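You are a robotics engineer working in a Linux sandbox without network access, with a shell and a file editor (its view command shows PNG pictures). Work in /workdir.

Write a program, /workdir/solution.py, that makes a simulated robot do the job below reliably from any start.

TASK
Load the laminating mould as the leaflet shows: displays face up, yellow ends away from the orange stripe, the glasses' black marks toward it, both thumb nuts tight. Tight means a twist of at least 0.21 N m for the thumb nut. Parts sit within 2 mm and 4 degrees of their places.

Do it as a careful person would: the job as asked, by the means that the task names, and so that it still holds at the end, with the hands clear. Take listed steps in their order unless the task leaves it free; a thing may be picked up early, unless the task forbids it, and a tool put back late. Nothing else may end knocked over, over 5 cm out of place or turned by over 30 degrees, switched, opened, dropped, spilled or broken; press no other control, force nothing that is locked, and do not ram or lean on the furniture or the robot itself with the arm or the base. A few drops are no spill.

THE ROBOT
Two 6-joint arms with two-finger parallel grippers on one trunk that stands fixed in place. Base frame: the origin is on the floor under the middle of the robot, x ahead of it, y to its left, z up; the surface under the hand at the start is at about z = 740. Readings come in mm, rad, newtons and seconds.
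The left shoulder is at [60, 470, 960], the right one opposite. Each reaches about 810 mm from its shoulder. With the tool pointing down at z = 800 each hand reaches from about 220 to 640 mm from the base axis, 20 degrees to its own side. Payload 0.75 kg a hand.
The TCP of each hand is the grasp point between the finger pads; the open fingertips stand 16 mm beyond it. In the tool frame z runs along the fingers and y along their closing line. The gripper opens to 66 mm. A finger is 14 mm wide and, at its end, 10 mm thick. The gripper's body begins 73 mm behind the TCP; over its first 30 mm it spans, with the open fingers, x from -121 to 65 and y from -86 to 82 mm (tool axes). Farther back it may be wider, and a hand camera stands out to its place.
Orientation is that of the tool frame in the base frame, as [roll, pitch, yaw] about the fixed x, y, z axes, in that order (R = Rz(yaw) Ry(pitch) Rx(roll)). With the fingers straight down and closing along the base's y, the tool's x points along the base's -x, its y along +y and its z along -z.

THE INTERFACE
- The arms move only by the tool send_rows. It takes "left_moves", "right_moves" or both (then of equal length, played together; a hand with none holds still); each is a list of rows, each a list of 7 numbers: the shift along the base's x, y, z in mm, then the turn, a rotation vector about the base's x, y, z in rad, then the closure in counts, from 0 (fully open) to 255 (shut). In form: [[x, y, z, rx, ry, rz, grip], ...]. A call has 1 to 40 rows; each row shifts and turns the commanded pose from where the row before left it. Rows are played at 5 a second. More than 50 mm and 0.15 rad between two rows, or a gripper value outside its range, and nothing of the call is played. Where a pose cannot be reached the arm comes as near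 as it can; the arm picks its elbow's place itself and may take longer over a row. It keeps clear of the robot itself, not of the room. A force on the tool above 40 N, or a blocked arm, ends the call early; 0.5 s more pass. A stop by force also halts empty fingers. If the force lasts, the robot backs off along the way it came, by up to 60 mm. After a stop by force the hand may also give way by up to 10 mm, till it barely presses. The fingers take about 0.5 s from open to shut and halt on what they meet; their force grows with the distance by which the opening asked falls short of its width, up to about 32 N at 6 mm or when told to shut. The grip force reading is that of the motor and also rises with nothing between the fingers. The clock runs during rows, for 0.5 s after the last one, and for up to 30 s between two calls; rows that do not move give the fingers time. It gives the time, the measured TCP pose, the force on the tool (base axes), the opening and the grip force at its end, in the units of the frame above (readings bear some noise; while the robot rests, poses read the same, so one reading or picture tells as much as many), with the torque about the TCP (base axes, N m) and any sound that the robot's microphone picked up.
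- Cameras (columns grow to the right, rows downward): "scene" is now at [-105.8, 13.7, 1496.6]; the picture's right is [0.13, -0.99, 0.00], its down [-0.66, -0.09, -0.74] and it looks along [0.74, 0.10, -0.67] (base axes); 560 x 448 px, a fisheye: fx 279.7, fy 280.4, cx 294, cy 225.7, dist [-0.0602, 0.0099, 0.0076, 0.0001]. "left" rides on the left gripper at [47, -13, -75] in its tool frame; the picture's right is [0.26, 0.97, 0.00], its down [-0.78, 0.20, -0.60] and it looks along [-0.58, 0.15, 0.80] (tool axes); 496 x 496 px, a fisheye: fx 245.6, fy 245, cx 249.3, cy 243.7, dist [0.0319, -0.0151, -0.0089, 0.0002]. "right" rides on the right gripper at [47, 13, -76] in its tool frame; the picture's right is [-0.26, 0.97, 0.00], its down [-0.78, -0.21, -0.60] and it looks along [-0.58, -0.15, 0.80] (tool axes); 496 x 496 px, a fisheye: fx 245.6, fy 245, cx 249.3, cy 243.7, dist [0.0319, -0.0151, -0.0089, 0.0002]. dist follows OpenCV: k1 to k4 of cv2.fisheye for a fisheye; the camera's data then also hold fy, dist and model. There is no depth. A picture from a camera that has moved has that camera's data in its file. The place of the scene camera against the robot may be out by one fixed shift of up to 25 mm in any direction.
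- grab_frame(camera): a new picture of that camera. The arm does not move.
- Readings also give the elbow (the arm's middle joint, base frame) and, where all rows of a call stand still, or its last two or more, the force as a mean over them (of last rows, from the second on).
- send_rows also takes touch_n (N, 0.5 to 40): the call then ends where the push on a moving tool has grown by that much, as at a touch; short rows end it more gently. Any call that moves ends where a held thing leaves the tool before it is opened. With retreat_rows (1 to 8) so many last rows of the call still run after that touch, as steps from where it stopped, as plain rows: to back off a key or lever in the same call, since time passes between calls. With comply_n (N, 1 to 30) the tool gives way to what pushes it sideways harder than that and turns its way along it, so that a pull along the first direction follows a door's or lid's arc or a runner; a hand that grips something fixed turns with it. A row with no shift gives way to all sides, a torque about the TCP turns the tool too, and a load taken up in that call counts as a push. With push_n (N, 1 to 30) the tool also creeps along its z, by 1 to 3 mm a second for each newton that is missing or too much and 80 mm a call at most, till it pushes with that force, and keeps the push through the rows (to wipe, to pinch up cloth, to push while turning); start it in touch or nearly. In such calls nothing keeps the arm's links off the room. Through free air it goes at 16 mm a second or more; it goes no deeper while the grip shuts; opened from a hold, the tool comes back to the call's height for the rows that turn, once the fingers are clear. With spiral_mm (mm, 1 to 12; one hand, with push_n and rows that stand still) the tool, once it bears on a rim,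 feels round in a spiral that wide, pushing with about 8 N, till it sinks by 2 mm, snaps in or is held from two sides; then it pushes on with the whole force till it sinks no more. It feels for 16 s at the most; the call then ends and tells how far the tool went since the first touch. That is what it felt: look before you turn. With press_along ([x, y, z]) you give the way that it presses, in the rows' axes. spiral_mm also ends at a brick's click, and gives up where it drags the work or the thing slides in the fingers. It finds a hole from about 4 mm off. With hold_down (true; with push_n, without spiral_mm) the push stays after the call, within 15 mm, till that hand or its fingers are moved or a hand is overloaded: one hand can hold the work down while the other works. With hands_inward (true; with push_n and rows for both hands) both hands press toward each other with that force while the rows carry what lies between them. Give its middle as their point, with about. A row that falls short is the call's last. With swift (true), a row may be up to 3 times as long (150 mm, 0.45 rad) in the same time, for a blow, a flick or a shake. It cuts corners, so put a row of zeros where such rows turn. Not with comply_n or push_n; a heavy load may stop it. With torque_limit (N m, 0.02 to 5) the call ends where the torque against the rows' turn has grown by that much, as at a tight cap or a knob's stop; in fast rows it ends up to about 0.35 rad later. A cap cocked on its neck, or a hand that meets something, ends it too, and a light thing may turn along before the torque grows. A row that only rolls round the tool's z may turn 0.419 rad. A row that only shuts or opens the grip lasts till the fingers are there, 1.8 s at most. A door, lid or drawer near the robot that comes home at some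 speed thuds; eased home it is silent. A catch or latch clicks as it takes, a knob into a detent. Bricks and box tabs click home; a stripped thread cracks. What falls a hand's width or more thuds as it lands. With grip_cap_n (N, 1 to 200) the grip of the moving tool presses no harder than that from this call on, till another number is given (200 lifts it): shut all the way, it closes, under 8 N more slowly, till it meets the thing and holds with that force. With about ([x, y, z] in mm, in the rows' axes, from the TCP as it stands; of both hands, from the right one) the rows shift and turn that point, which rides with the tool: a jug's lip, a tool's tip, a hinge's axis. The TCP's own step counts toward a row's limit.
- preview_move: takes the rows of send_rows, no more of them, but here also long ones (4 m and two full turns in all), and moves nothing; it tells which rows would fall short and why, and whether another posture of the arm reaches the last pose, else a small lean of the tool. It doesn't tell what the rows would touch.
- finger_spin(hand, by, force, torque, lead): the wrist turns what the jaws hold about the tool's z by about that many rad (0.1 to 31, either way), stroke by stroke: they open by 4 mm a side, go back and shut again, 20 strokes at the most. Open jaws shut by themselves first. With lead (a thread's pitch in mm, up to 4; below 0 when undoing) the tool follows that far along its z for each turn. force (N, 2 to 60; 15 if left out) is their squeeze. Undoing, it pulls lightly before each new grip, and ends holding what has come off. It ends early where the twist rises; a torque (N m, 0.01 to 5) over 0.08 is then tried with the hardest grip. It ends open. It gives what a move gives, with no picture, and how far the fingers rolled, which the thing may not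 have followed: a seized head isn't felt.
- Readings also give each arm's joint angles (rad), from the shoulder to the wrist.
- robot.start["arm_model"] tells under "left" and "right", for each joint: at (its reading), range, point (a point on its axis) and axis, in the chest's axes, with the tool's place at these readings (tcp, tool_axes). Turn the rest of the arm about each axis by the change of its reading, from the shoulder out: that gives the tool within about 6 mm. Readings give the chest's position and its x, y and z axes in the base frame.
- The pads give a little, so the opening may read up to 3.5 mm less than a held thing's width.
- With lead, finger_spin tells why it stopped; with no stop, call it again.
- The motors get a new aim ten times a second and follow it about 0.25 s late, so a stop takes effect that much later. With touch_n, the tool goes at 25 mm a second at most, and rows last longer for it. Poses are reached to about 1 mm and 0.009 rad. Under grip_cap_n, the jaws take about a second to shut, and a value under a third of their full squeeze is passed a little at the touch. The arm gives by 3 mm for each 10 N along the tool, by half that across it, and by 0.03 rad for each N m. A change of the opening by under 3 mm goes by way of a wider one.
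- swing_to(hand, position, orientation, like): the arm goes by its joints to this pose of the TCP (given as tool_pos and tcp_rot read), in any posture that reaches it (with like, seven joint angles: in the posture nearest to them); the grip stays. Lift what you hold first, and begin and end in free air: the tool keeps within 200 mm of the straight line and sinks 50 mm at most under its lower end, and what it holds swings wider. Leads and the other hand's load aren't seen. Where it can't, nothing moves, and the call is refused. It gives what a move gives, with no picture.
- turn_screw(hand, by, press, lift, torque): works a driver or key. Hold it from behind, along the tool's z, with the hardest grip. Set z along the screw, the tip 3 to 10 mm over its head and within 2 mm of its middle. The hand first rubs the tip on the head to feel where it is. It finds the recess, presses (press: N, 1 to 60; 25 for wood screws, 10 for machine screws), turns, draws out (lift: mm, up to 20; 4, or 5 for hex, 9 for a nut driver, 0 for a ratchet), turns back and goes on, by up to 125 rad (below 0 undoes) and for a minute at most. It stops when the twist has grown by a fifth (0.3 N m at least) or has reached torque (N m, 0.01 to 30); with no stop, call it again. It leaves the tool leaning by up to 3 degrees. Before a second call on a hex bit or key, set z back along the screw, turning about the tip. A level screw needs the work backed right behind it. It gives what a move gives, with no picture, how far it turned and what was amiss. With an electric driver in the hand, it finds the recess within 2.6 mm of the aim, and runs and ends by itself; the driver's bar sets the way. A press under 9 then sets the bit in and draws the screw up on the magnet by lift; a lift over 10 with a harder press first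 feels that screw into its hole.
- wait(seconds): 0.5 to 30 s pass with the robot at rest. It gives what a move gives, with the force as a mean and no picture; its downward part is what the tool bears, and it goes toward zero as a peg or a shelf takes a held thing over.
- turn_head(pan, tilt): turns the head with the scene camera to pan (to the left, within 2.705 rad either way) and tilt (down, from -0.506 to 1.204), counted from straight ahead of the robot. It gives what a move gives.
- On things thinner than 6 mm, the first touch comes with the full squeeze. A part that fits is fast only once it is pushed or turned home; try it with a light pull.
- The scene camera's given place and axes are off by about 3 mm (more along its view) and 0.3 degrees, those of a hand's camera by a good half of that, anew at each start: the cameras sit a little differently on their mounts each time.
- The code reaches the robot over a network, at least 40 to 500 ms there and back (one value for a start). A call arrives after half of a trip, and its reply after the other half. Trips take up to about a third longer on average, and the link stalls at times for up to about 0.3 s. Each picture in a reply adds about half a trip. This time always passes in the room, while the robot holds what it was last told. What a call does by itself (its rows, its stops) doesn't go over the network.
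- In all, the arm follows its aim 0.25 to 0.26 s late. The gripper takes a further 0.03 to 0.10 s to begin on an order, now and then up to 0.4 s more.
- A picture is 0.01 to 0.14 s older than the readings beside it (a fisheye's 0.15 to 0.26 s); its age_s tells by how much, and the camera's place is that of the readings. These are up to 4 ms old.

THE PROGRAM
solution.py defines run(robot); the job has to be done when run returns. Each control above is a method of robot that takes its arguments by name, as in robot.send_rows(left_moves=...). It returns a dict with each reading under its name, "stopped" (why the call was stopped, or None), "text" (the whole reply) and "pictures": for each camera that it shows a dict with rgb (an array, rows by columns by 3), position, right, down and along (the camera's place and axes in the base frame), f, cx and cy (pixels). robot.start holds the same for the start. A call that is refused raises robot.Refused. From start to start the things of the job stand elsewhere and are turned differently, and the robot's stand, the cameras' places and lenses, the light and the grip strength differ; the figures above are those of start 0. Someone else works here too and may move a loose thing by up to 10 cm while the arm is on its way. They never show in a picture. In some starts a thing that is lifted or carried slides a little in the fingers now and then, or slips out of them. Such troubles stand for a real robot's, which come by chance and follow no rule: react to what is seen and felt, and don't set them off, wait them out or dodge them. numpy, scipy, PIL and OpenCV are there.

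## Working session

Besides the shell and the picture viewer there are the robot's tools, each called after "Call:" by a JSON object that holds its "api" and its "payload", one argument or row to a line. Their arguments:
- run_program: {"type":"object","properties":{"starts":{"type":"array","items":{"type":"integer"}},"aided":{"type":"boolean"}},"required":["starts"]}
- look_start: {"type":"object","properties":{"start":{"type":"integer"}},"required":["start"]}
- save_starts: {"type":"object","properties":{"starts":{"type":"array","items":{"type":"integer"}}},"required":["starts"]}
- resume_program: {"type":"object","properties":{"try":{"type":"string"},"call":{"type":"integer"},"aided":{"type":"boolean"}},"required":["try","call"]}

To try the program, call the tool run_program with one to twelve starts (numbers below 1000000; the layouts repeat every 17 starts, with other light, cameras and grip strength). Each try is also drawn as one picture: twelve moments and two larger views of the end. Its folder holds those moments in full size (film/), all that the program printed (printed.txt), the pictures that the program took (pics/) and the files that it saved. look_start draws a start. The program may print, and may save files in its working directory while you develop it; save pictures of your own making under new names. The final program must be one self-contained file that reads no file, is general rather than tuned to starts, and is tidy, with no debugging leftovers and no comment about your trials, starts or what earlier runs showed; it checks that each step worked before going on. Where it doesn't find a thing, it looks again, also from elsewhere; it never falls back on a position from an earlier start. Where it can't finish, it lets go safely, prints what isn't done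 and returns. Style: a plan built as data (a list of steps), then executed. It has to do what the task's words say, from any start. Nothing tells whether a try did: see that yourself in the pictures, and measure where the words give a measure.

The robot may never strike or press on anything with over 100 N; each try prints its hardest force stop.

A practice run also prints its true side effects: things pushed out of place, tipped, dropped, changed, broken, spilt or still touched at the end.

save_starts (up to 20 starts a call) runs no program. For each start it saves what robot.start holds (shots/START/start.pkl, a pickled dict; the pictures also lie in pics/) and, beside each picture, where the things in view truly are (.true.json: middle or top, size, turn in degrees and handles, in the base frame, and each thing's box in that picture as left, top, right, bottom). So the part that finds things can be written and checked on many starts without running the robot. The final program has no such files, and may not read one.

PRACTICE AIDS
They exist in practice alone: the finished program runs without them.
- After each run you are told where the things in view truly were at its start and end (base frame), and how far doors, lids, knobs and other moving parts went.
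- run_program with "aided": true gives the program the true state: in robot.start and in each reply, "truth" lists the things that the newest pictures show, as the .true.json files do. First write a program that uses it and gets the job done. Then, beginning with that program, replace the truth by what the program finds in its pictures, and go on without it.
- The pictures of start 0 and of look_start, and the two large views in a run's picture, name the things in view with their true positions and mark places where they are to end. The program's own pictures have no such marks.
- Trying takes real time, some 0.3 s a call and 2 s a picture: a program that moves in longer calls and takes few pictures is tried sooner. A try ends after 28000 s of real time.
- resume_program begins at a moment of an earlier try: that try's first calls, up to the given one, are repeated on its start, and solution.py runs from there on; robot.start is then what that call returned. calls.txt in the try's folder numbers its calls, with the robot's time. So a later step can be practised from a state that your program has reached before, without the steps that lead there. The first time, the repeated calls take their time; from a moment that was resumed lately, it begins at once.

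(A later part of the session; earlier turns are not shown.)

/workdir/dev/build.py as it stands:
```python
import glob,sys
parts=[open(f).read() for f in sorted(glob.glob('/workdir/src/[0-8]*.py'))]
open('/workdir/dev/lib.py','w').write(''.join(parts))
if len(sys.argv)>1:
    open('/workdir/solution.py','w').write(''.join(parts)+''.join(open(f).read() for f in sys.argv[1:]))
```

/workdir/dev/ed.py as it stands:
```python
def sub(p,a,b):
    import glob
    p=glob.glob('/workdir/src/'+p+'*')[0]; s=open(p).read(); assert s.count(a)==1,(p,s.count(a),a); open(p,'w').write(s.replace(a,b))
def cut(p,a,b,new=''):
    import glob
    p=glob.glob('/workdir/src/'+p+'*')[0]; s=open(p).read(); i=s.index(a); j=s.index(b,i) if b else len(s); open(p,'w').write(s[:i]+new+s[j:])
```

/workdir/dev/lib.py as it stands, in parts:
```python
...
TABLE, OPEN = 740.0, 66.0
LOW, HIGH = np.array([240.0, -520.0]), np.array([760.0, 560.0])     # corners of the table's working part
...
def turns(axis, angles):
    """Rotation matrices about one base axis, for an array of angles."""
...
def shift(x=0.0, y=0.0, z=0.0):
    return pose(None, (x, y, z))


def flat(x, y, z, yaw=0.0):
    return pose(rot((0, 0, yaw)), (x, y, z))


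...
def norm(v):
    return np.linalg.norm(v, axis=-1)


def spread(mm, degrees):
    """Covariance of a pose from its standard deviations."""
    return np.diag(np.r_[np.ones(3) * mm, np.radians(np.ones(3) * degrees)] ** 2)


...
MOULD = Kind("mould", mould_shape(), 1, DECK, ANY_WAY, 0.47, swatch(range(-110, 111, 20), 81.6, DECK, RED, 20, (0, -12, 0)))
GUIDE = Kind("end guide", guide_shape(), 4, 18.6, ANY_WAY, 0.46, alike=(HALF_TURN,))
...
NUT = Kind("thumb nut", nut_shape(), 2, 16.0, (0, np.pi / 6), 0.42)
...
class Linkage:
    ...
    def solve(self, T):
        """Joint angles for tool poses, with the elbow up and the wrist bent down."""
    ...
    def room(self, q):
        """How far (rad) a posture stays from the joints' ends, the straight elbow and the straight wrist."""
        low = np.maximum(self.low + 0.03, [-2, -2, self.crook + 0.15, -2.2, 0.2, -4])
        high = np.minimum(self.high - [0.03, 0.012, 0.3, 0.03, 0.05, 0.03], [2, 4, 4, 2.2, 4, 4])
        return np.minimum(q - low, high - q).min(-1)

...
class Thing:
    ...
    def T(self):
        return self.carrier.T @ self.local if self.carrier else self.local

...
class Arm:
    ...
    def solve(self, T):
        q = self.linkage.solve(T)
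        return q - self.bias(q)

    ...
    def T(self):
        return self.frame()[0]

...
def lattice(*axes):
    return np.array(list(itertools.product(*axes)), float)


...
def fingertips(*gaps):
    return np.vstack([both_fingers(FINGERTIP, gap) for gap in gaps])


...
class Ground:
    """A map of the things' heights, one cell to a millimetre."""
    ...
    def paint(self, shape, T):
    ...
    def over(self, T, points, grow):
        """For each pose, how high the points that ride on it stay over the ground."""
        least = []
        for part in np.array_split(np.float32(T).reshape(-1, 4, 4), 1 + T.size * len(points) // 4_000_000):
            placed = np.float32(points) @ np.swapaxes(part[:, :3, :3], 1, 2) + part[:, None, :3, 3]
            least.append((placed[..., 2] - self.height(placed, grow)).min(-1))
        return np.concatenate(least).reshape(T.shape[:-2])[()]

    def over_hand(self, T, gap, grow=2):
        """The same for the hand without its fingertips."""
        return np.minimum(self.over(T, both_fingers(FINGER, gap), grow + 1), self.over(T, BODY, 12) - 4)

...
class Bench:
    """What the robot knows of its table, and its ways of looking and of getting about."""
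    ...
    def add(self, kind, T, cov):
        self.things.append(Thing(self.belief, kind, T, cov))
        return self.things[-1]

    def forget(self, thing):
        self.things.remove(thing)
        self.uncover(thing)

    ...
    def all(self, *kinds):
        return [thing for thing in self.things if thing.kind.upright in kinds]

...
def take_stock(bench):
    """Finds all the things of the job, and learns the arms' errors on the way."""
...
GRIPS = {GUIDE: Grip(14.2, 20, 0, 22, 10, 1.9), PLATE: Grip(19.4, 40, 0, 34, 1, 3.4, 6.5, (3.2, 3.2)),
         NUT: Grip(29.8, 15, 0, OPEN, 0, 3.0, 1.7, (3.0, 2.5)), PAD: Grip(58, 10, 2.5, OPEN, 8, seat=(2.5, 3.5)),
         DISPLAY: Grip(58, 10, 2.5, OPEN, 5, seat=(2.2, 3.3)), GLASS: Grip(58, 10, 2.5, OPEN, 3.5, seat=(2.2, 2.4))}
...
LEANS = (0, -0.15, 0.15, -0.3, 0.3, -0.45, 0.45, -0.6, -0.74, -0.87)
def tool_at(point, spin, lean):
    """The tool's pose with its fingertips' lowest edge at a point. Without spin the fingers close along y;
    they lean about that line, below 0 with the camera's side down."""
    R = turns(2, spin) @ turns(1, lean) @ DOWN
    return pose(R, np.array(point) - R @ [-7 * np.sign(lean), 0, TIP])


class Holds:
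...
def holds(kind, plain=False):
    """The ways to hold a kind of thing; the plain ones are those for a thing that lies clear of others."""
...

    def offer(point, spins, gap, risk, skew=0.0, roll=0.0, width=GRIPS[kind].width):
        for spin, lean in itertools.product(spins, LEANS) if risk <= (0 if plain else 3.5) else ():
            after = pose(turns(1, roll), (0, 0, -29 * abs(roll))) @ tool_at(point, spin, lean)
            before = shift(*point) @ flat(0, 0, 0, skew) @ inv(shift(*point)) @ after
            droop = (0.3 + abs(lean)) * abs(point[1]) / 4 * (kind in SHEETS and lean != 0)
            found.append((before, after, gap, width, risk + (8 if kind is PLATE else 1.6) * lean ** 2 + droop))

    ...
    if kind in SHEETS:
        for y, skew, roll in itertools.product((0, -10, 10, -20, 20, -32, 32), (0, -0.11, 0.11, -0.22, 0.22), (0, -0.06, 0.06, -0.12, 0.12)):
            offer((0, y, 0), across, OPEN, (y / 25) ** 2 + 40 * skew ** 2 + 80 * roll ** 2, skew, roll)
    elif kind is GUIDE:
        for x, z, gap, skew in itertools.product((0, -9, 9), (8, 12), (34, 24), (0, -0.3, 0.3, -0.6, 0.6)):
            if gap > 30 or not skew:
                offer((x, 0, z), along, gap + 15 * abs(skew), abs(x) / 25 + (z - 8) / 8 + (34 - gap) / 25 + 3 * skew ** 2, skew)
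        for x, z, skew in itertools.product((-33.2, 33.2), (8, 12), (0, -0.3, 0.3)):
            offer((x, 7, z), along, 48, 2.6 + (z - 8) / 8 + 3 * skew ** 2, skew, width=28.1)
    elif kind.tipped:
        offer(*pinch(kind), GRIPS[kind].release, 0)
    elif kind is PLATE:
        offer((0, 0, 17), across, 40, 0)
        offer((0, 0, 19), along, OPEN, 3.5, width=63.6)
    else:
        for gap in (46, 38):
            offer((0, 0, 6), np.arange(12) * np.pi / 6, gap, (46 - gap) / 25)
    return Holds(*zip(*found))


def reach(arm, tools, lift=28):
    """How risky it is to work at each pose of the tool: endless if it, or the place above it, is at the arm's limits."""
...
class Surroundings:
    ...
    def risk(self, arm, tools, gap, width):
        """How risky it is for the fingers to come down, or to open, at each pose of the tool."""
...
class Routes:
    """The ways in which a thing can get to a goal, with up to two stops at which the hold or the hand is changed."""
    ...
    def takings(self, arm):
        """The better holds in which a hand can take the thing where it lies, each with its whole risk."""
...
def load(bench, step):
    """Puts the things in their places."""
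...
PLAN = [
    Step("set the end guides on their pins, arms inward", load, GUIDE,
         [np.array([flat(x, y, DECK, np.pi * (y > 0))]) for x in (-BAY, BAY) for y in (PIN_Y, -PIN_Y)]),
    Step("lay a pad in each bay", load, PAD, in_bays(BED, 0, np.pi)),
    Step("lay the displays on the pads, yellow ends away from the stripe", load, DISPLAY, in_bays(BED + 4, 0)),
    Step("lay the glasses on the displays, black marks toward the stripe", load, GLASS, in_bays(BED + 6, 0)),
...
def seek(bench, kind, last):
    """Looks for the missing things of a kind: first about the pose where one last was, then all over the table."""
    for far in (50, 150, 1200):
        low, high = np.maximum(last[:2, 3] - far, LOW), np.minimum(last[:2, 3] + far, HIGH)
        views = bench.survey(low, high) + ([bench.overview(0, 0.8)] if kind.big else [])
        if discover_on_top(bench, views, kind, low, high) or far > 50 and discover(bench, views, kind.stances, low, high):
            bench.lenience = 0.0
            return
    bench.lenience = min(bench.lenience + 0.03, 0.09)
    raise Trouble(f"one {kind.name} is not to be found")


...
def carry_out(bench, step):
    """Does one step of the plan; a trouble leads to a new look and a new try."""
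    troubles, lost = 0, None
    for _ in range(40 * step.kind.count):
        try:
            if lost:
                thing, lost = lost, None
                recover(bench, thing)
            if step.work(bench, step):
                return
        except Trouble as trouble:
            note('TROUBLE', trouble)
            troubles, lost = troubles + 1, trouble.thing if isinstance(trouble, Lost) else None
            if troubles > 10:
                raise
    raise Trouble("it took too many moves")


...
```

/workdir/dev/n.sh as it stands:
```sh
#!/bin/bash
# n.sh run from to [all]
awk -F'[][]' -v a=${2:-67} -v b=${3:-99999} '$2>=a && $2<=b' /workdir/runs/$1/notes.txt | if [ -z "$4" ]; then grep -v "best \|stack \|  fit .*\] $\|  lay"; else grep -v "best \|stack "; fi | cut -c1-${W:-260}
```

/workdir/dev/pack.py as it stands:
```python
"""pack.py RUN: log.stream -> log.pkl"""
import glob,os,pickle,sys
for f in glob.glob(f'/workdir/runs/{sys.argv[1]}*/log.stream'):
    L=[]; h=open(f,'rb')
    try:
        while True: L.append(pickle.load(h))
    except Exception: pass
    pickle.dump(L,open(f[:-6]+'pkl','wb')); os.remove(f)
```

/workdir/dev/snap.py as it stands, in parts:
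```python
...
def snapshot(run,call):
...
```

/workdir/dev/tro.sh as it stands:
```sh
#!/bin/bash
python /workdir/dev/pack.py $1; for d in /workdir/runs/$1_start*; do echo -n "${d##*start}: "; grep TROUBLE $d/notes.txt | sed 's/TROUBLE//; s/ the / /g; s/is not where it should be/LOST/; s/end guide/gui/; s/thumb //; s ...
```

```bash
cd /workdir/dev; export OMP_NUM_THREADS=1 OPENBLAS_NUM_THREADS=1; cat > t73.py <<'E'
from snap import *
import lib
from lib import *
b=snapshot('027_63',358); a=b.arms[1]; k=a.linkage
print(k.upper,k.fore,k.hand,k.crook,k.shoulder,k.low,k.high,LOW,HIGH, a.error[0])
fl=Ground([],TABLE)
for z in (3,8,14):
  for lean in (0,-0.45,-0.6,-0.74,-0.87,-0.95,-1.0,-1.05,-1.1):
    out=[]
    for spin in (0,np.pi):
        r=np.arange(550,830,1.); T=np.array([tool_at((60+x,-470,TABLE+z),spin,lean) for x in r])
        q=k.solve(T); ok=k.room(q)>0; ok2=np.isfinite(reach(a,T))
        out.append((int(r[ok].max()) if ok.any() else 0,int(r[ok2].max()) if ok2.any() else 0))
    print(z,lean,out,'clear %.1f'%fl.over_hand(T[0],30))
E
python t73.py; cd ..; python - <<'E'
import json,glob,numpy as np,pickle
D=[]
for s in range(17):
    seen={}
    for f in glob.glob(f'shots/{s}/pics/*.true.json'):
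        t=json.load(open(f)); t=t if isinstance(t,list) else t.get('things',t)
        for x in t: seen[(x['name'],tuple(x['centre']))]=x
    o=[]
    for (n,c) in seen:
        if any(a in n for a in ('guide','nut','pad','display','glass','press')):
            d=min(np.hypot(c[0]-60,c[1]-470),np.hypot(c[0]-60,c[1]+470))
            if d>630: o.append('%s%d'%(n.split()[-1][:3],d))
    print(s,' '.join(sorted(o)))
E
```

```text
305.8533962538262 299.9667481571916 199.74391104611925 0.19612430922641186 [  60. -470.  960.] [-3.05433 -1.81514  0.03491 -3.05433 -1.8326  -3.05433] [3.05433 1.22173 3.10669 3.05433 2.19911 3.05433] [ 240. -520.] [760. 560.] [-0.01422651  0.00319051 -0.00440185  0.04913094  0.00736358 -0.00407554]
3 0 [(597, 593), (0, 0)] clear 19.6
3 -0.45 [(681, 677), (0, 0)] clear 16.5
3 -0.6 [(705, 701), (0, 0)] clear 14.3
3 -0.74 [(724, 719), (0, 0)] clear 12.1
3 -0.87 [(736, 731), (0, 0)] clear 9.8
3 -0.95 [(0, 0), (0, 0)] clear 3.9
3 -1.0 [(0, 0), (0, 0)] clear -1.4
3 -1.05 [(0, 0), (0, 0)] clear -6.8
3 -1.1 [(0, 0), (0, 0)] clear -12.1
8 0 [(598, 594), (0, 0)] clear 24.6
8 -0.45 [(682, 678), (0, 0)] clear 21.5
8 -0.6 [(707, 703), (0, 0)] clear 19.3
8 -0.74 [(725, 721), (0, 0)] clear 17.1
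8 -0.87 [(738, 734), (0, 0)] clear 14.8
8 -0.95 [(0, 0), (0, 0)] clear 8.9
8 -1.0 [(0, 0), (0, 0)] clear 3.6
8 -1.05 [(0, 0), (0, 0)] clear -1.8
8 -1.1 [(0, 0), (0, 0)] clear -7.1
14 0 [(598, 595), (0, 0)] clear 30.6
14 -0.45 [(683, 679), (0, 0)] clear 27.5
14 -0.6 [(708, 704), (0, 0)] clear 25.3
14 -0.74 [(727, 723), (0, 0)] clear 23.1
14 -0.87 [(740, 736), (0, 0)] clear 20.8
14 -0.95 [(0, 0), (0, 0)] clear 14.9
14 -1.0 [(0, 0), (0, 0)] clear 9.6
14 -1.05 [(0, 0), (0, 0)] clear 4.2
14 -1.1 [(0, 0), (0, 0)] clear -1.1
0 dis685 gla636 gla687
1 gui667 nut644 pad652
2 dis639 dis724 gla656 nut645
3 gui710
4 dis673 gla690 nut633
5 gla646 gla668
6 dis688 dis691 gla713 pad664
7 dis683 dis706 gla648 gui710
8 dis647 dis700 gla635 gui690
9 dis689 gla635 nut668
10 dis705 gla631
11 dis670 gla635 gla700 nut688
12 dis693 gla666 gla708 nut648
13 dis675 gla632 nut636
14 dis645 dis702 nut688
15 dis671 dis702 gla700 nut675
16 dis642 dis714 gla675 nut639
```

```bash
cd /workdir/dev; cat > mv.py <<'E'
"""mv.py RUN..: things that moved while no hand was near"""
import pickle,sys,glob,numpy as np
for run in sys.argv[1:]:
  for f in sorted(glob.glob(f'../runs/{run}_start*/log.pkl')):
    L=pickle.load(open(f,'rb')); known=[]; out=[]; tools=[]
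    for i,(n,kw,r) in enumerate(L):
        tools.append([r.get(h+'_tool_pos',[0,0,2000]) for h in ('left','right')])
        for t in r.get('truth') or []:
            if not any(a in t['name'] for a in ('guide','nut','pad','display','glass','press','mould')): continue
            c=np.array(t['centre'],float); same=[k for k in known if k[0]==t['name']]
            near=[k for k in same if np.linalg.norm(k[1]-c)<6]
            if near: near[0][2]=i; continue
            if i>75 or len(same)>={'end guide':4,'press plate':1,'laminating mould':1}.get(t['name'],2):
                now=[np.array(u['centre']) for u in r['truth'] if u['name']==t['name']]
                for k in same:
                    d=c-k[1]
                    if not k[4] and 15<np.hypot(*d[:2])<105 and all(np.linalg.norm(k[1]-u)>6 for u in now) and abs((t['yaw']-k[3]+180)%360-180)<40:
                        P=np.array(tools[:i+1]).reshape(-1,3)
                        if (np.linalg.norm(P-k[1],axis=1)).min()>42 and np.linalg.norm(P[-40:]-c,axis=1).min()>30:
                            dist=lambda c:min(np.hypot(c[0]-60,c[1]-470),np.hypot(c[0]-60,c[1]+470))
                            out.append('[%d] %s %s d=%s |%d| dyaw %d far %d->%d'%(i,t['name'].split()[-1],k[1][:2].astype(int),d.astype(int),np.hypot(*d[:2]),t['yaw']-k[3],dist(k[1]),dist(c))); k[4]=True
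            known.append([t['name'],c,i,t['yaw'],False])
    print(f.split('/')[2][-7:],'; '.join(out[:3]))
E
python mv.py 026 027 028
```

```text
start10 
start12 
start15 [103] guide [ 507 -148] d=[15  5  0] |15| dyaw -33 far 550->566
_start2 [87] guide [ 392 -288] d=[-27  20   0] |33| dyaw 36 far 378->365
_start6 [278] guide [ 396 -185] d=[-16   3   0] |16| dyaw 2 far 440->430
_start8 
start60 [66] guide [ 488 -180] d=[-71  23   0] |74| dyaw -5 far 516->474
start61 [235] display [591   6] d=[-44 -56   3] |71| dyaw 3 far 705->643
start62 
start63 [244] glass [585  60] d=[-67  23   0] |70| dyaw 6 far 666->599
start64 [116] guide [ 315 -231] d=[77 18  0] |79| dyaw 0 far 349->419
start65 [107] guide [ 432 -388] d=[82 14  0] |83| dyaw -3 far 380->464
start66 [342] glass [639 314] d=[-23 -16   8] |28| dyaw 5 far 599->581
start67 
start70 
start71 
start72 
start73 
start74 
start75 
start76 [132] guide [ 738 -338] d=[93 31  0] |98| dyaw 1 far 690->788
start77 [67] guide [ 488 -180] d=[-66  26   0] |70| dyaw -6 far 516->480; [336] display [571  -7] d=[-8 13  6] |15| dyaw -1 far 689->684; [348] display [570  -6] d=[-10  21  -6] |23| dyaw 0 far 689->676
start78 
start79 
start80 [276] glass [657 -89] d=[  7 -76  -2] |76| dyaw 352 far 708->676
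start82 
```

```bash
cd /workdir/dev; export OMP_NUM_THREADS=1 OPENBLAS_NUM_THREADS=1; cat > t74.py <<'E'
from snap import *
import lib
from lib import *
b=snapshot('027_63',358); a=b.arms[1]
for t in list(b.things):
    if t.kind is not MOULD: b.forget(t)
for kind in (GUIDE,NUT):
    th=b.add(kind,flat(600,-300,TABLE,0),spread(1,1))
    print(kind.name)
    for yaw in np.radians(np.arange(0,181,15) if kind is GUIDE else (0,15)):
        row=[]
        for d in range(640,800,10):
            h=0.25; T=flat(60+d*np.cos(h),-470+d*np.sin(h),TABLE,h+yaw-np.pi/2*(kind is GUIDE))
            th.local=T@shift(y=-7*(kind is GUIDE))
            f=Routes(b,th).takings(a); row.append('%4.1f'%f.risk.min() if len(f.risk) else '   -')
        print('%4d'%round(np.degrees(yaw)),' '.join(row))
    b.forget(th)
print('    ',' '.join('%4d'%d for d in range(640,800,10)))
E
python t74.py
```

```text
end guide
   0  1.8  2.2    -    -    -    -    -    -    -    -    -    -    -    -    -    -
  15  1.1  1.6  1.8  1.9  2.2  2.8    -    -    -    -    -    -    -    -    -    -
  30  0.7  0.8  1.0  1.3  1.6  2.0  2.2  2.5  2.9    -    -    -    -    -    -    -
  45  0.4  0.6  0.7  0.9  1.0  1.3  1.4  1.8  2.4  2.7  3.2    -    -    -    -    -
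  60  0.4  0.4  0.5  0.7  0.8  1.0  1.2  1.4  1.7  2.0  2.4  4.4    -    -    -    -
  75  0.3  0.4  0.4  0.6  0.7  0.8  1.0  1.2  1.5  1.9  2.3  4.1  4.4    -    -    -
  90  0.3  0.4  0.4  0.5  0.6  0.7  1.0  1.1  1.4  1.6  2.0  3.8  4.1    -    -    -
 105  0.4  0.4  0.5  0.6  0.7  0.9  1.1  1.3  1.6  2.0  2.4  4.1  4.4    -    -    -
 120  0.4  0.5  0.7  0.8  1.0  1.2  1.3  1.6  1.9  2.3  4.1  4.4    -    -    -    -
 135  0.7  0.8  0.9  1.0  1.3  1.5  1.9  2.4  2.7  3.2    -    -    -    -    -    -
 150  0.9  1.1  1.4  1.8  2.1  2.2  2.6  3.2    -    -    -    -    -    -    -    -
 165  1.6  1.8  2.1  2.4  3.4    -    -    -    -    -    -    -    -    -    -    -
 180  2.5    -    -    -    -    -    -    -    -    -    -    -    -    -    -    -
thumb nut
   0  0.3  0.4  0.4  0.6  0.7  0.7  1.0  1.1  1.4  1.7    -    -    -    -    -    -
  15  0.3  0.4  0.4  0.6  0.7  0.8  1.0  1.3  1.6    -    -    -    -    -    -    -
      640  650  660  670  680  690  700  710  720  730  740  750  760  770  780  790
```

```bash
cd /workdir/dev; cat > fa.py <<'E'
import glob,re,sys
tot=0
for f in sorted(glob.glob('../runs/02[2-9]_start*/notes.txt')+glob.glob('../runs/03*_start*/notes.txt')):
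    st=None; out=[]
    for l in open(f):
        if 'TROUBLE' in l and ('should be' in l or 'to be found' in l):
            if st is not None: out.append(l.split()[0]+l.split('TROUBLE')[1].split(' is ')[0].split()[-1]+('?' if 'found' in l else ''))
            else: tot+=1
            st=1
        elif ' closed ' in l or 'pressed' in l or ' seat ' in l: st=None
    if out: print(f.split('/')[2],' '.join(out))
print(tot)
E
python fa.py; W=120 ./n.sh 028_start79 180 235 | cut -c1-120 | head -30;  W=120 ./n.sh 028_start72 425 470 | grep -v settled | head -14; W=120 ./n.sh 028_start77 305 350 | grep -v settled | head -14
```

```text
023_start46 [481]plate? [542]plate? [604]plate? [664]plate? [726]plate? [786]plate? [846]plate? [908]plate? [970]plate?
023_start50 [171]guide? [221]guide? [271]guide? [322]guide? [375]guide? [425]guide? [475]guide? [525]guide? [578]guide? [629]guide?
028_start76 [183]guide? [241]guide [298]guide?
66
[180] seat pad [ 0.13  0.22  1.44 -4.45  0.4  -0.08] [0.45 6.46]
[182] seat pad [ 0.11 -0.21  1.75 -4.44  0.58 -0.07] [0.46 6.84]
[182] TROUBLE the pad is not seated
[182] MOVE pad(365,85,25.6)L SHOVE0.1[0,0] l0.30 p0,-46
[184] MOVE pad(365,85,25.7)L* SHOVE0.1[0,0] l0.30 p0,-46
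[187] settled 0.36
[188] pressed [ 0.45  0.45 -1.24 -0.21  0.24 -0.21] [0.9, 0.1, 1.4]
[189] drawn [ 0.15  0.93 -0.49  0.15  0.05 -0.17] [-4.1, 3.9, 1.3]
[193] shoved [ 0.57  0.12 -1.65  0.45  0.17 -0.03]
[194] seat pad [-0.11 -0.02 -1.84  0.46  0.16  0.  ] [ 0.11 -1.28]
[194] MOVE gla(646,223,9.2)L SHOVE3.1[-17,-24] l-0.30 p-1,-6
[196] MOVE gla(646,223,9.4)L* 1.1/3.8 l-0.60 r0.06 p0,-5,2 >(553,382,11)
[200] settled 0.56
[201] down 4.37 [ 1.43 -0.48  2.62 -0.03 -0.1   0.19] [-9.3, 4.6, 4.6]
[202] closed 57.20 7.90 [ 0.73 -1.17  2.99  0.11 -0.27 -0.06]
[204] in hand 57.20 [-0.02  2.61  1.76 -0.   -0.5  -0.57] 5.49
[204] MOVE None
[204] TROUBLE no hand gets at the glass
[204] MOVE None
[204] TROUBLE no hand gets at the glass
[204] MOVE gla(641,222,20.6)LH 0.0/3.1 l-0.60 r0.05 p0,-8,5 >(567,388,11)
[207] settled 1.18
[209] lowered 5.88 [-1.77  0.26  0.82  0.03  0.29 -0.18] 2.00 1.00 [2.6, -2.0, 0.2]
[212] MOVE pad(618,282,9.2)L 0.2/0.7 l0.30 p0,-6,2 =(366,-9,23)
[214] MOVE pad(618,282,9.3)L* 0.2/0.7 l0.30 p0,-6,2 =(366,-9,23)
[217] settled 1.15
[218] down 5.00 [-0.67 -0.5   4.39 -0.16  0.22  0.18] [0.7, 0.5, 2.1]
[219] closed 57.30 8.50 [-1.41 -1.99  5.43  0.17 -0.26 -0.03]
[221] in hand 57.30 [-0.24 -0.36  5.39 -0.42  0.23 -0.21] 0.00
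[221] MOVE pad(617,283,27.5)LH 0.0/0.5 l0.29 p0,-6,2 =(366,-9,23)
[426] seat glass [ 0.29 -0.65  1.15  0.22 -0.08 -0.24] [0.94 1.43]
[426] MOVE gla(548,-54,9.7)R SHOVE3.6[-16,-11] l-0.45 p18,-4
[429] MOVE gla(547,-53,10.5)R* SHOVE3.3[-16,-11] l-0.45 p18,-4
[433] pressed [-1.8   0.46 -2.83  0.05 -0.27 -0.03] [-5.9, -5.7, 6.5]
[434] drawn [-5.2  -1.89 -1.96  0.19 -0.79  0.07] [7.2, 5.9, -0.7]
[438] shoved [ 5.17 -7.63  0.92  0.46  7.18  0.18]
[438] MOVE gla(541,-59,11.7)R 1.9/2.6 l0.30 s6 p0,-6,2 =(371,-9,30)
[440] MOVE gla(541,-58,11.5)R* 2.0/2.7 l0.30 s6 p0,-6,2 =(371,-9,30)
[444] down 2.77 [-0.11 -1.33  1.67  0.26  0.38 -0.06] [-5.9, -6.4, 1.9]
[445] closed 17.00 4.70 [ 0.17 -2.63  1.94  0.45  0.26  0.02]
[447] TROUBLE the fingers missed the glass
[447] MOVE gla(542,-58,11.4)R 2.7/3.4 l0.30 s6 p0,-6,2 =(371,-9,30)
[449]   fit glass share 0.89 sup 707 cost 140.56 [-16.61  -3.29  -2.77   0.45 -11.13   1.1 ] BAD
[449] MOVE gla(543,-75,7.5)R* 4.1/4.9 r0.06 p0,20,-1 =(371,-9,30)
[305] MOVE gla(500,64,12.1)L* SHOVE3.1[-12,38] l-0.30 p0,-6
[309] pressed [-0.86  0.23 -3.92 -0.13 -0.02  0.07] [-4.5, 5.5, 6.8]
[310] drawn [ 1.8  -9.78 -4.34  1.05 -0.69  0.35] [5.6, -8.8, -1.3]
[314] shoved [-20.22  -2.86   0.74  -3.52   7.87  -0.57]
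[314] MOVE gla(492,76,11.5)L 3.7/5.7 s6 p0,32,0 >(487,130,11)
[316]   fit display share 0.36 sup 50 cost 2.75 [-4.96 -0.04  0.66 -0.1   0.33 -0.52] BAD
[316]   fit glass share 0.45 sup 104 cost 32.55 [-6.06 -2.61 -0.04 -0.17  0.07 -0.38] BAD
[316]   fit sheet rest share 0.56 sup 573 cost 45.74 [ 8.98  6.73 -2.12  0.17 -0.69 -0.3 ] BAD
[316] MOVE gla(491,75,13.1)L* 3.2/5.3 s6 p0,32,0 >(479,172,11)
[319] down 3.50 [-1.08 -2.79 -5.9   0.02 -0.22  0.09] [-3.3, 2.0, 14.4]
[319] closed 66.10 0.50 [-1.08 -2.79 -5.9   0.02 -0.22  0.09]
[321] TROUBLE the fingers missed the glass
[321] MOVE gla(491,75,12.6)L SHOVE4.3[-12,38] l-0.30 p10,-6
[323]   fit glass share 0.48 sup 71 cost 22.01 [-4.94 -4.24  0.6  -0.11 -0.3  -0.52] BAD
```

```bash
cd /workdir/dev; export OMP_NUM_THREADS=1 OPENBLAS_NUM_THREADS=1; cat > p.py <<'E'
from ed import *
sub('70','''    def offer(point, spins, gap, risk, skew=0.0, roll=0.0, width=GRIPS[kind].width):
        for spin, lean in itertools.product(spins, LEANS) if risk <= (0 if plain else 3.5) else ():''','''    def offer(point, spins, gap, risk, skew=0.0, roll=0.0, width=GRIPS[kind].width, leans=LEANS):
        for spin, lean in itertools.product(spins, leans) if risk <= (0 if plain else 3.5) else ():''')
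sub('70','''3 * skew ** 2, skew, width=28.1)
''','''3 * skew ** 2, skew, width=28.1)
        for x in (-33.2, 33.2):         # by one arm, where it lies far out and crosswise
            offer((x, 15, 9), across[:1], 24, 3.0, width=7.6, leans=(-0.3, -0.45, -0.6))
            offer((x, 21, 8), across[1:], 24, 3.0, width=7.6, leans=(-0.6, -0.74, -0.87))
''')
sub('70','''(46 - gap) / 25)
''','''(46 - gap) / 25)
        for spin, short in lattice(np.arange(24) * np.pi / 12, (5, 10)):        # short of its middle, where it lies far out
            offer(turns(2, spin) @ (-short, 0, 4), [spin], 46, short / 4, leans=LEANS[-1:])
''')
sub('85','''        low, high = np.maximum(last[:2, 3] - far, LOW), np.minimum(last[:2, 3] + far, HIGH)
''','''        beyond = 70 * (far < 200)
        low, high = np.maximum(last[:2, 3] - far, LOW - beyond), np.minimum(last[:2, 3] + far, HIGH + beyond)
''')
sub('85','troubles > 10','troubles > 15')
E
python p.py; python build.py; python t74.py | awk 'NR<=5 || NR>=12'; cat > t75.py <<'E'
from lib import *
own=Ground([],0); own.paint(GUIDE.shape,shift(400))
H=holds(GUIDE)
for i in np.flatnonzero(H.width==7.6):
    T=shift(400)@H.before[i]; print(T[:3,2].round(2),[round(float(own.over(T,fingertips(24),g)),1) for g in (0,1,2,3)],round(float(own.over_hand(T,24,0)),1))
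E
python t75.py | head -6; cat e9.py | head -40
```

```text
end guide
   0  1.8  2.2  3.5  3.6  3.7  3.9    -    -    -    -    -    -    -    -    -    -
  15  1.1  1.6  1.8  1.9  2.2  2.8  4.2    -    -    -    -    -    -    -    -    -
  30  0.7  0.8  1.0  1.3  1.6  2.0  2.2  2.5  2.9    -    -    -    -    -    -    -
  45  0.4  0.6  0.7  0.9  1.0  1.3  1.4  1.8  2.4  2.7  3.2    -    -    -    -    -
 150  0.9  1.1  1.4  1.8  2.1  2.2  2.6  3.2  4.1  4.5    -    -    -    -    -    -
 165  1.6  1.8  2.1  2.4  3.4  3.6  3.7  3.8  4.0  4.1  4.5  4.8    -    -    -    -
 180  2.5  3.6  3.6  3.6  3.6  3.6  3.7  3.9  4.0  4.3  4.5    -    -    -    -    -
thumb nut
   0  0.3  0.4  0.4  0.6  0.7  0.7  1.0  1.1  1.4  1.7  4.2    -    -    -    -    -
  15  0.3  0.4  0.4  0.6  0.7  0.8  1.0  1.3  1.6  2.9  4.2    -    -    -    -    -
      640  650  660  670  680  690  700  710  720  730  740  750  760  770  780  790
[ 0.    0.3  -0.96] [9.0, 9.0, 9.0, 9.0] 2.7
[ 0.    0.43 -0.9 ] [9.0, 9.0, 2.4, 1.6] 0.9
[ 0.    0.56 -0.83] [1.4, 0.6, -0.3, -1.1] 1.7
[ 0.   -0.56 -0.83] [8.0, 8.0, -2.9, -3.7] 19.3
[ 0.   -0.67 -0.74] [8.0, 8.0, 8.0, 8.0] 17.1
[ 0.   -0.76 -0.64] [8.0, 8.0, 8.0, 8.0] 14.8

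def run(robot):
    bench=Bench(robot); take_stock(bench); draw=bench.random.uniform
    def truth(thing):
        for e in REC.recent[::-1]:
            tr=[t for t in e if t['name']==thing.kind.name and norm(np.array(t['centre'])-thing.T[:3,3])<45]
            if tr: return '%s t%d'%(tr[0]['centre'],tr[0]['tilt'])
    def kn(k): return k.name[-3:]+str(k.upright.stances.index(k))
    order=[NUT_ON_HEAD,GUIDE_ON_BACK,NUT_ON_RIM,GUIDE_ON_HEAD,NUT_ON_HEAD,GUIDE_ON_ARMS]
    k0=int(abs(robot.start['left_tool_pos'][0])*10)%6
    for target in order[k0:]+order[:k0]:
      try:
        kind=target.upright
        cands=[t for t in bench.all(kind) if t.carrier is None and t.kind is kind]
        thing,arm=min(itertools.product(cands,bench.arms),key=lambda p:norm(p[1].linkage.shoulder-p[0].T[:3,3]))
        for _ in range(4):
            H=Routes(bench,thing).takings(arm)
            if not len(H.risk): break
            lean=np.abs(H.after[:,2,0])
            hold=H[int(np.argmin(H.risk-(6*lean if 'HEAD' and target in (NUT_ON_HEAD,GUIDE_ON_HEAD) else 0)))]
            if not thing.fresh: inspect(bench,arm,thing,thing.T@hold.before); continue
            take(bench,Leg(0,thing,arm,hold,kind,thing.T,False))
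            if arm.load: break
        if not arm.load: note('X not taken'); continue
        around=Surroundings(bench,thing); spots=free_spots(bench,around,kind)
        spots=spots[(spots[:,2,3]<TABLE+1)&(spots[:,0,3]>340)&(spots[:,0,3]<560)&(around.ground.height(spots[:,:3,3],45)<=TABLE)]
        n=6000; R=turns(2,draw(-np.pi,np.pi,n))@turns(1,draw(-1.5,1.0,n))@DOWN@turns(2,draw(-np.pi,np.pi,n))
        P=spots[bench.random.integers(0,len(spots),n),:3,3]
        tools=poses(R,P); tools[:,2,3]+=6-bench.ground().over_all(tools,OPEN,arm.load_points(),8)
        up=(tools@thing.local@inv(target.stance))[:,2,2]
        score=up-(tools[:,2,3]-TABLE)/300-reach(arm,tools)/3
        tool=tools[score.argmax()]; note('X target',kn(target),'up',up[score.argmax()],'h',tool[2,3]-TABLE)
        bench.travel(arm,arm.solve(shift(z=30)@tool)); arm.follow(arm.line(tool),6)
        arm.jaws(OPEN,4)
        lost=thing; things=set(bench.things)
        for n in range(14):
            try:
                if lost:
                    t,lost=lost,None; recover(bench,t)
                    thing=[t for t in bench.all(kind) if t not in things][0]; things=set(bench.things); note('X found',kn(thing.kind),thing.T[:3,3],truth(thing))
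```

```bash
cd /workdir/dev; cat > p.py <<'E'
from ed import *
sub('70','offer((x, 15, 9), across','offer((x, 16, 9), across')
sub('70','offer((x, 21, 8), across','offer((x, 22, 8), across')
E
python p.py; cat > e11.py <<'E'

_takings=Routes.takings; _take=take
def takings(self,arm):
    if self.kind in (GUIDE,NUT) and self.thing.kind is self.kind and not getattr(self.thing,'forced',0):
        H=holds(self.kind)
        H=H[H.width==7.6] if self.kind is GUIDE else H[H.risk>3.5]
        if self.kind is GUIDE: H.risk=np.abs(H.after[:,2,2])*3
        else: H.risk=H.risk*0
        risk=H.risk+self.around.risk(arm,self.thing.T@H.before,H.gap,H.width)
        if np.isfinite(risk).any():
            o=np.argsort(risk)[:np.isfinite(risk).sum()]; H=H[o]; H.risk=risk[o]; return H
        if any(np.isfinite(self.around.risk(a,self.thing.T@H.before,H.gap,H.width)).any() for a in self.bench.arms): return H[:0]
    return _takings(self,arm)
Routes.takings=takings
def take(bench,leg):
    try: _take(bench,leg)
    finally:
        if leg.arm.load or leg.thing.misses>1: leg.thing.forced=1
def run(robot):
    bench=Bench(robot); take_stock(bench)
    try:
        carry_out(bench,PLAN[0]); carry_out(bench,PLAN[5])
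    except Trouble as t: print('Stopped',t)
E
python build.py e11.py rec.py
```

```text
(no output)
```

Call:
{"api": "run_program", "payload": {
  "starts": [3,8,11],
  "aided": true
}}

```text
start 3: the program ran to its end; ended at 1033 s after 351 calls; force stops 0; side effects: none; picture: runs/029_start3/film.png
truly, at the start (base frame, mm): laminating mould middle [357.0, 159.0, 766.0], turned -85.0 degrees; end guide middle [335.0, -58.0, 751.0], turned 91.0 degrees; end guide middle [353.0, -213.0, 751.0], turned 153.0 degrees; end guide middle [503.0, -117.0, 751.0], turned 151.0 degrees; end guide middle [658.0, -86.0, 751.0], turned -125.0 degrees; silicone pad middle [555.0, 492.0, 750.0], turned 63.0 degrees; silicone pad middle [633.0, 365.0, 750.0], turned -112.0 degrees; bare display middle [557.0, 87.0, 754.0], turned -77.0 degrees; bare display middle [623.0, 244.0, 750.0], turned 122.0 degrees; cover glass middle [618.0, 196.0, 752.0], turned 171.0 degrees; cover glass middle [563.0, 108.0, 752.0], turned -26.0 degrees; press plate middle [375.0, 439.0, 759.0], turned -75.0 degrees; thumb nut middle [489.0, -213.0, 748.0], turned -97.0 degrees; thumb nut middle [435.0, -46.0, 748.0], turned -46.0 degrees; sheet rest middle [557.0, 234.0, 745.0], turned -90.0 degrees; battery cell middle [345.0, -305.0, 743.0], turned -84.0 degrees
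truly, at the end (base frame, mm): laminating mould middle [357.0, 159.0, 766.0], turned -85.0 degrees; end guide middle [290.0, 202.0, 765.0], turned 94.0 degrees; end guide middle [416.0, 212.0, 765.0], turned -86.0 degrees; end guide middle [297.0, 106.0, 765.0], turned 95.0 degrees; end guide middle [424.0, 116.0, 765.0], turned -86.0 degrees; silicone pad middle [555.0, 492.0, 750.0], turned 63.0 degrees; silicone pad middle [633.0, 365.0, 750.0], turned -112.0 degrees; bare display middle [557.0, 87.0, 754.0], turned -77.0 degrees; bare display middle [623.0, 244.0, 750.0], turned 122.0 degrees; cover glass middle [618.0, 196.0, 752.0], turned 171.0 degrees; cover glass middle [563.0, 108.0, 752.0], turned -26.0 degrees; press plate middle [375.0, 439.0, 759.0], turned -75.0 degrees; thumb nut middle [349.0, 263.0, 798.0], turned 12.0 degrees; thumb nut middle [365.0, 55.0, 797.0], turned 153.0 degrees; sheet rest middle [557.0, 234.0, 745.0], turned -90.0 degrees; battery cell middle [345.0, -370.0, 743.0], turned -90.0 degrees

start 8: the program ran to its end; ended at 765 s after 270 calls; force stops 0; side effects: none; picture: runs/029_start8/film.png
truly, at the start (base frame, mm): laminating mould middle [364.0, -91.0, 766.0], turned -87.0 degrees; end guide middle [636.0, -284.0, 751.0], turned 168.0 degrees; end guide middle [409.0, -378.0, 751.0], turned -141.0 degrees; end guide middle [444.0, -287.0, 751.0], turned -87.0 degrees; end guide middle [738.0, -338.0, 751.0], turned 15.0 degrees; silicone pad middle [617.0, 315.0, 749.0], turned -95.0 degrees; silicone pad middle [590.0, 220.0, 752.0], turned 101.0 degrees; bare display middle [668.0, 122.0, 741.0], turned 12.0 degrees; bare display middle [609.0, -127.0, 749.0], turned 117.0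 degrees; cover glass middle [520.0, 172.0, 752.0], turned 121.0 degrees; cover glass middle [543.0, 57.0, 752.0], turned 93.0 degrees; press plate middle [356.0, 222.0, 759.0], turned 84.0 degrees; thumb nut middle [517.0, -276.0, 748.0], turned 90.0 degrees; thumb nut middle [379.0, -282.0, 748.0], turned 67.0 degrees; zoom camera middle [505.0, -465.0, 744.0], turned -90.0 degrees; main board middle [435.0, -505.0, 743.0], turned -90.0 degrees
truly, at the end (base frame, mm): laminating mould middle [363.0, -91.0, 766.0], turned -87.0 degrees; end guide middle [424.0, -40.0, 765.0], turned -87.0 degrees; end guide middle [302.0, -142.0, 765.0], turned 93.0 degrees; end guide middle [429.0, -136.0, 765.0], turned -87.0 degrees; end guide middle [298.0, -47.0, 765.0], turned 93.0 degrees; silicone pad middle [617.0, 315.0, 749.0], turned -95.0 degrees; silicone pad middle [590.0, 220.0, 752.0], turned 101.0 degrees; bare display middle [668.0, 122.0, 741.0], turned 12.0 degrees; bare display middle [609.0, -127.0, 749.0], turned 117.0 degrees; cover glass middle [520.0, 172.0, 752.0], turned 121.0 degrees; cover glass middle [543.0, 57.0, 752.0], turned 93.0 degrees; press plate middle [356.0, 222.0, 759.0], turned 84.0 degrees; thumb nut middle [358.0, 13.0, 798.0], turned 4.0 degrees; thumb nut middle [369.0, -195.0, 797.0], turned -118.0 degrees; zoom camera middle [505.0, -465.0, 744.0], turned -90.0 degrees; sheet rest middle [556.0, 55.0, 745.0], turned -90.0 degrees

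start 11: the program ran to its end; ended at 696 s after 261 calls; force stops 0; side effects: none; picture: runs/029_start11/film.png
truly, at the start (base frame, mm): laminating mould middle [366.0, 38.0, 766.0], turned -90.0 degrees; end guide middle [628.0, -338.0, 751.0], turned -59.0 degrees; end guide middle [492.0, -167.0, 751.0], turned 108.0 degrees; end guide middle [398.0, -281.0, 751.0], turned 117.0 degrees; end guide middle [301.0, -269.0, 751.0], turned -1.0 degrees; silicone pad middle [648.0, 418.0, 748.0], turned -92.0 degrees; silicone pad middle [618.0, 283.0, 752.0], turned 101.0 degrees; bare display middle [580.0, -46.0, 752.0], turned -4.0 degrees; bare display middle [515.0, 151.0, 752.0], turned -174.0 degrees; cover glass middle [646.0, 224.0, 750.0], turned 92.0 degrees; cover glass middle [610.0, 36.0, 751.0], turned 97.0 degrees; press plate middle [395.0, 299.0, 759.0], turned -88.0 degrees; thumb nut middle [683.0, -178.0, 748.0], turned -105.0 degrees; thumb nut middle [329.0, -162.0, 748.0], turned -158.0 degrees; sheet rest middle [563.0, 150.0, 745.0], turned -90.0 degrees; battery cell middle [345.0, -405.0, 743.0], turned -84.0 degrees
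truly, at the end (base frame, mm): laminating mould middle [366.0, 38.0, 766.0], turned -90.0 degrees; end guide middle [429.0, 86.0, 765.0], turned -90.0 degrees; end guide middle [303.0, 86.0, 765.0], turned 90.0 degrees; end guide middle [304.0, -11.0, 765.0], turned 90.0 degrees; end guide middle [430.0, -9.0, 765.0], turned -90.0 degrees; silicone pad middle [648.0, 418.0, 748.0], turned -92.0 degrees; silicone pad middle [618.0, 283.0, 752.0], turned 101.0 degrees; bare display middle [580.0, -46.0, 752.0], turned -4.0 degrees; bare display middle [515.0, 151.0, 752.0], turned -174.0 degrees; cover glass middle [646.0, 224.0, 750.0], turned 92.0 degrees; cover glass middle [610.0, 36.0, 751.0], turned 97.0 degrees; press plate middle [395.0, 299.0, 759.0], turned -88.0 degrees; thumb nut middle [367.0, -66.0, 797.0], turned 148.0 degrees; thumb nut middle [366.0, 142.0, 798.0], turned -52.0 degrees; sheet rest middle [563.0, 150.0, 745.0], turned -90.0 degrees; battery cell middle [345.0, -470.0, 743.0], turned -90.0 degrees
```

```bash
cd /workdir/dev; ./tro.sh 029; for s in 3 8 11; do W=125 ./n.sh 029_start$s 60 400 | grep -E "MOVE.*\*|closed|in hand|TROUB" | cut -c1-100 | awk '/MOVE/{m=$0} /closed/{c=$3} /in hand/{ if (c<9 || m ~ /nut/) print m, "|", $4,$5,$6,$7,$8,$9,$10,$11} /TROUB/{print}' | cut -c1-150; echo; done
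```

```text
11: [135] gui LOST;

3: 3x[215] nut LOST;

8: [166] nut LOST;[193] miss nut;

[67] MOVE gui(328,-58,0.1)L* 2.9/3.3 l-0.30 p-33,22,11 =(284,200,14) | 6.60 [-0.26 0.38 -1.41 -0.73 0.19 -0.45] 2.77
[87] MOVE gui(500,-124,0.0)R* 2.9/3.3 l-0.30 p33,22,11 =(291,104,14) | 6.40 [-0.2 0.04 -0.55 0.23 -0.32 -0.6 ]
[127] MOVE gui(351,-221,-0.1)R* 2.1/4.2 l-0.87 p-33,17,13 >(307,-19,0) | 6.50 [ 0.19 0.89 -1. 0.28 0.25 0.44]
[168] MOVE nut(436,-47,-0.2)R* 0.0/2.2 l-0.87 p-2,-4,9 >(306,0,0) | 27.30 [ 1.55 1.35 1.19 0.61 -0.66 -0.18]
[185] MOVE nut(316,3,-0.1)L* 0.0/0.1 p0,0,6 =(366,54,49) | 29.30 [-2.22 -1.39 -1.71 -1.34 1.91 -0.19] 0.00
[207] MOVE nut(490,-213,-0.1)R* 0.0/2.2 l-0.87 p-2,-4,9 >(314,-15,0) | 27.20 [ 1.58 1.97 -0.56 -2.48 0.55 -0.
[215] TROUBLE the thumb nut is not where it should be
[236] TROUBLE the thumb nut is not where it should be
[250] MOVE nut(502,-229,-0.1)R* 0.0/2.3 l-0.87 p-4,2,9 >(337,7,0) | 27.10 [ 0.62 -0.57 -1.29 0.44 0.78 -0.05]
[258] TROUBLE the thumb nut is not where it should be
[278] MOVE nut(298,-65,-0.2)R* 0.0/2.2 p-2,0,10 >(285,-72,-1) | 27.00 [-1.04 0.2 0.05 -0.02 -1.61 -0. ]
[300] MOVE nut(277,-63,-5.8)R* 0.0/2.2 p-2,0,10 >(279,-57,-1) | 27.40 [-2.72 0.36 2.94 -0.05 3.57 -0.26] 0.00
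[318] MOVE nut(280,-62,-1.1)R* 0.3/2.4 l-0.96 s89 p-4,0,12 >(319,-23,0) | 27.40 [-1.79 0.65 -0.33 0.33 2.19 -0.14] 0.00
[335] MOVE nut(369,16,0.0)L* 0.0/0.2 p0,0,6 =(349,261,49) | 28.20 [ 1.12 0.07 0.13 -0.14 -2.77 0.35]

[85] MOVE gui(451,-284,-0.1)R* 2.9/3.2 l-0.30 p33,22,11 =(435,-133,14) | 6.70 [-0.15 0.26 -0.36 0.75 -0.08 -0.04] 2.66
[107] MOVE gui(414,-381,-0.2)R* 2.9/3.3 l-0.30 p-33,22,11 =(295,-141,14) | 6.80 [-0.43 0.49 0.06 0.2 0.44 -0.17] 3.03
[126] MOVE gui(634,-287,-0.0)R* 2.9/3.4 l-0.30 p-33,22,11 =(430,-37,14) | 6.70 [-0.35 -0.22 -0.29 0.01 0.38 -0.1 ]
[145] MOVE nut(517,-273,-0.1)R* 0.0/2.1 l-0.87 p-4,-2,9 >(517,-273,0) | 27.30 [ 2.46 1.7 -2.7 -0.41 1.72 -0.05]
[166] TROUBLE the thumb nut is not where it should be
[193] TROUBLE the fingers missed the thumb nut
[195] MOVE nut(400,-257,-2.2)R* 0.5/2.5 l-0.87 p4,-2,9 >(447,-235,0) | 29.20 [ 0.76 -0.65 0.25 -0.65 -0.21 -0.04]
[212] MOVE nut(440,-284,-0.3)R* 0.0/0.2 p0,0,6 =(356,13,49) | 29.40 [ 0.34 -0.22 -0.94 -1.22 -1.31 -0.05]
[235] MOVE nut(378,-280,-0.2)R* 0.0/2.1 l-0.87 p1,-5,9 >(380,-286,0) | 28.30 [-0.77 3.17 -0.15 0.61 -0.59 0.05] 0.00
[253] MOVE nut(380,-287,-0.2)R* 0.0/0.1 p0,0,6 =(368,-193,49) | 28.60 [-0.06 -0.26 -0.01 -2.26 -0.05 -0.24] 0.00

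[68] MOVE gui(484,-170,-0.0)R* 2.9/3.3 l-0.30 p33,22,11 =(295,84,13) | 6.70 [ 0.02 -0.06 0.87 -0.08 -0.37 -0.07]
[87] MOVE gui(388,-285,-0.0)R* 3.1/3.5 l-0.30 p-33,22,11 =(296,-11,14) | 6.90 [ 0.05 0.1 0.57 -0.47 0.03 0.1
[108] MOVE gui(299,-262,0.0)R* 2.5/3.6 l-0.60 p-33,16,11 =(436,-10,14) | 6.40 [-0. 0.28 1.72 -1.21 0.09 0.31] 2.92
[135] TROUBLE the end guide is not where it should be
[149] MOVE gui(612,-344,0.1)R* 2.7/3.9 l-0.60 p-33,16,11 =(436,85,13) | 6.70 [-0.08 1.16 0.33 -0.38 -0.11 -0.04] 2.94
[170] MOVE nut(682,-179,-0.0)R* 0.1/2.2 l-0.87 p-4,-2,9 >(534,-231,0) | 27.10 [ 2.82 1.54 -0.91 -0.06 -0.15 -0.07]
[188] MOVE nut(544,-231,-0.1)R* 0.0/0.2 p0,0,6 =(366,-66,48) | 28.30 [-0.84 -0.44 -1.77 -0.43 -0.45 0.04] 0.00
[206] MOVE nut(326,-162,-0.2)R* 0.0/4.5 l-0.87 p2,-4,9 >(269,-133,0) | 27.50 [ 0.21 1.05 0.07 0.84 0.66 -0.2
[224] MOVE nut(296,-112,-0.1)L* 0.2/2.4 l-0.30 p3,-5,8 >(272,179,0) | 27.40 [ 1.31 -1.86 -4.09 -1.49 -0.44 0.63]
[242] MOVE nut(280,230,-0.0)L* 0.0/0.1 p0,0,6 =(365,141,48) | 27.90 [-0.08 0.01 -0.1 0.8 0.2 0.2 ]
```

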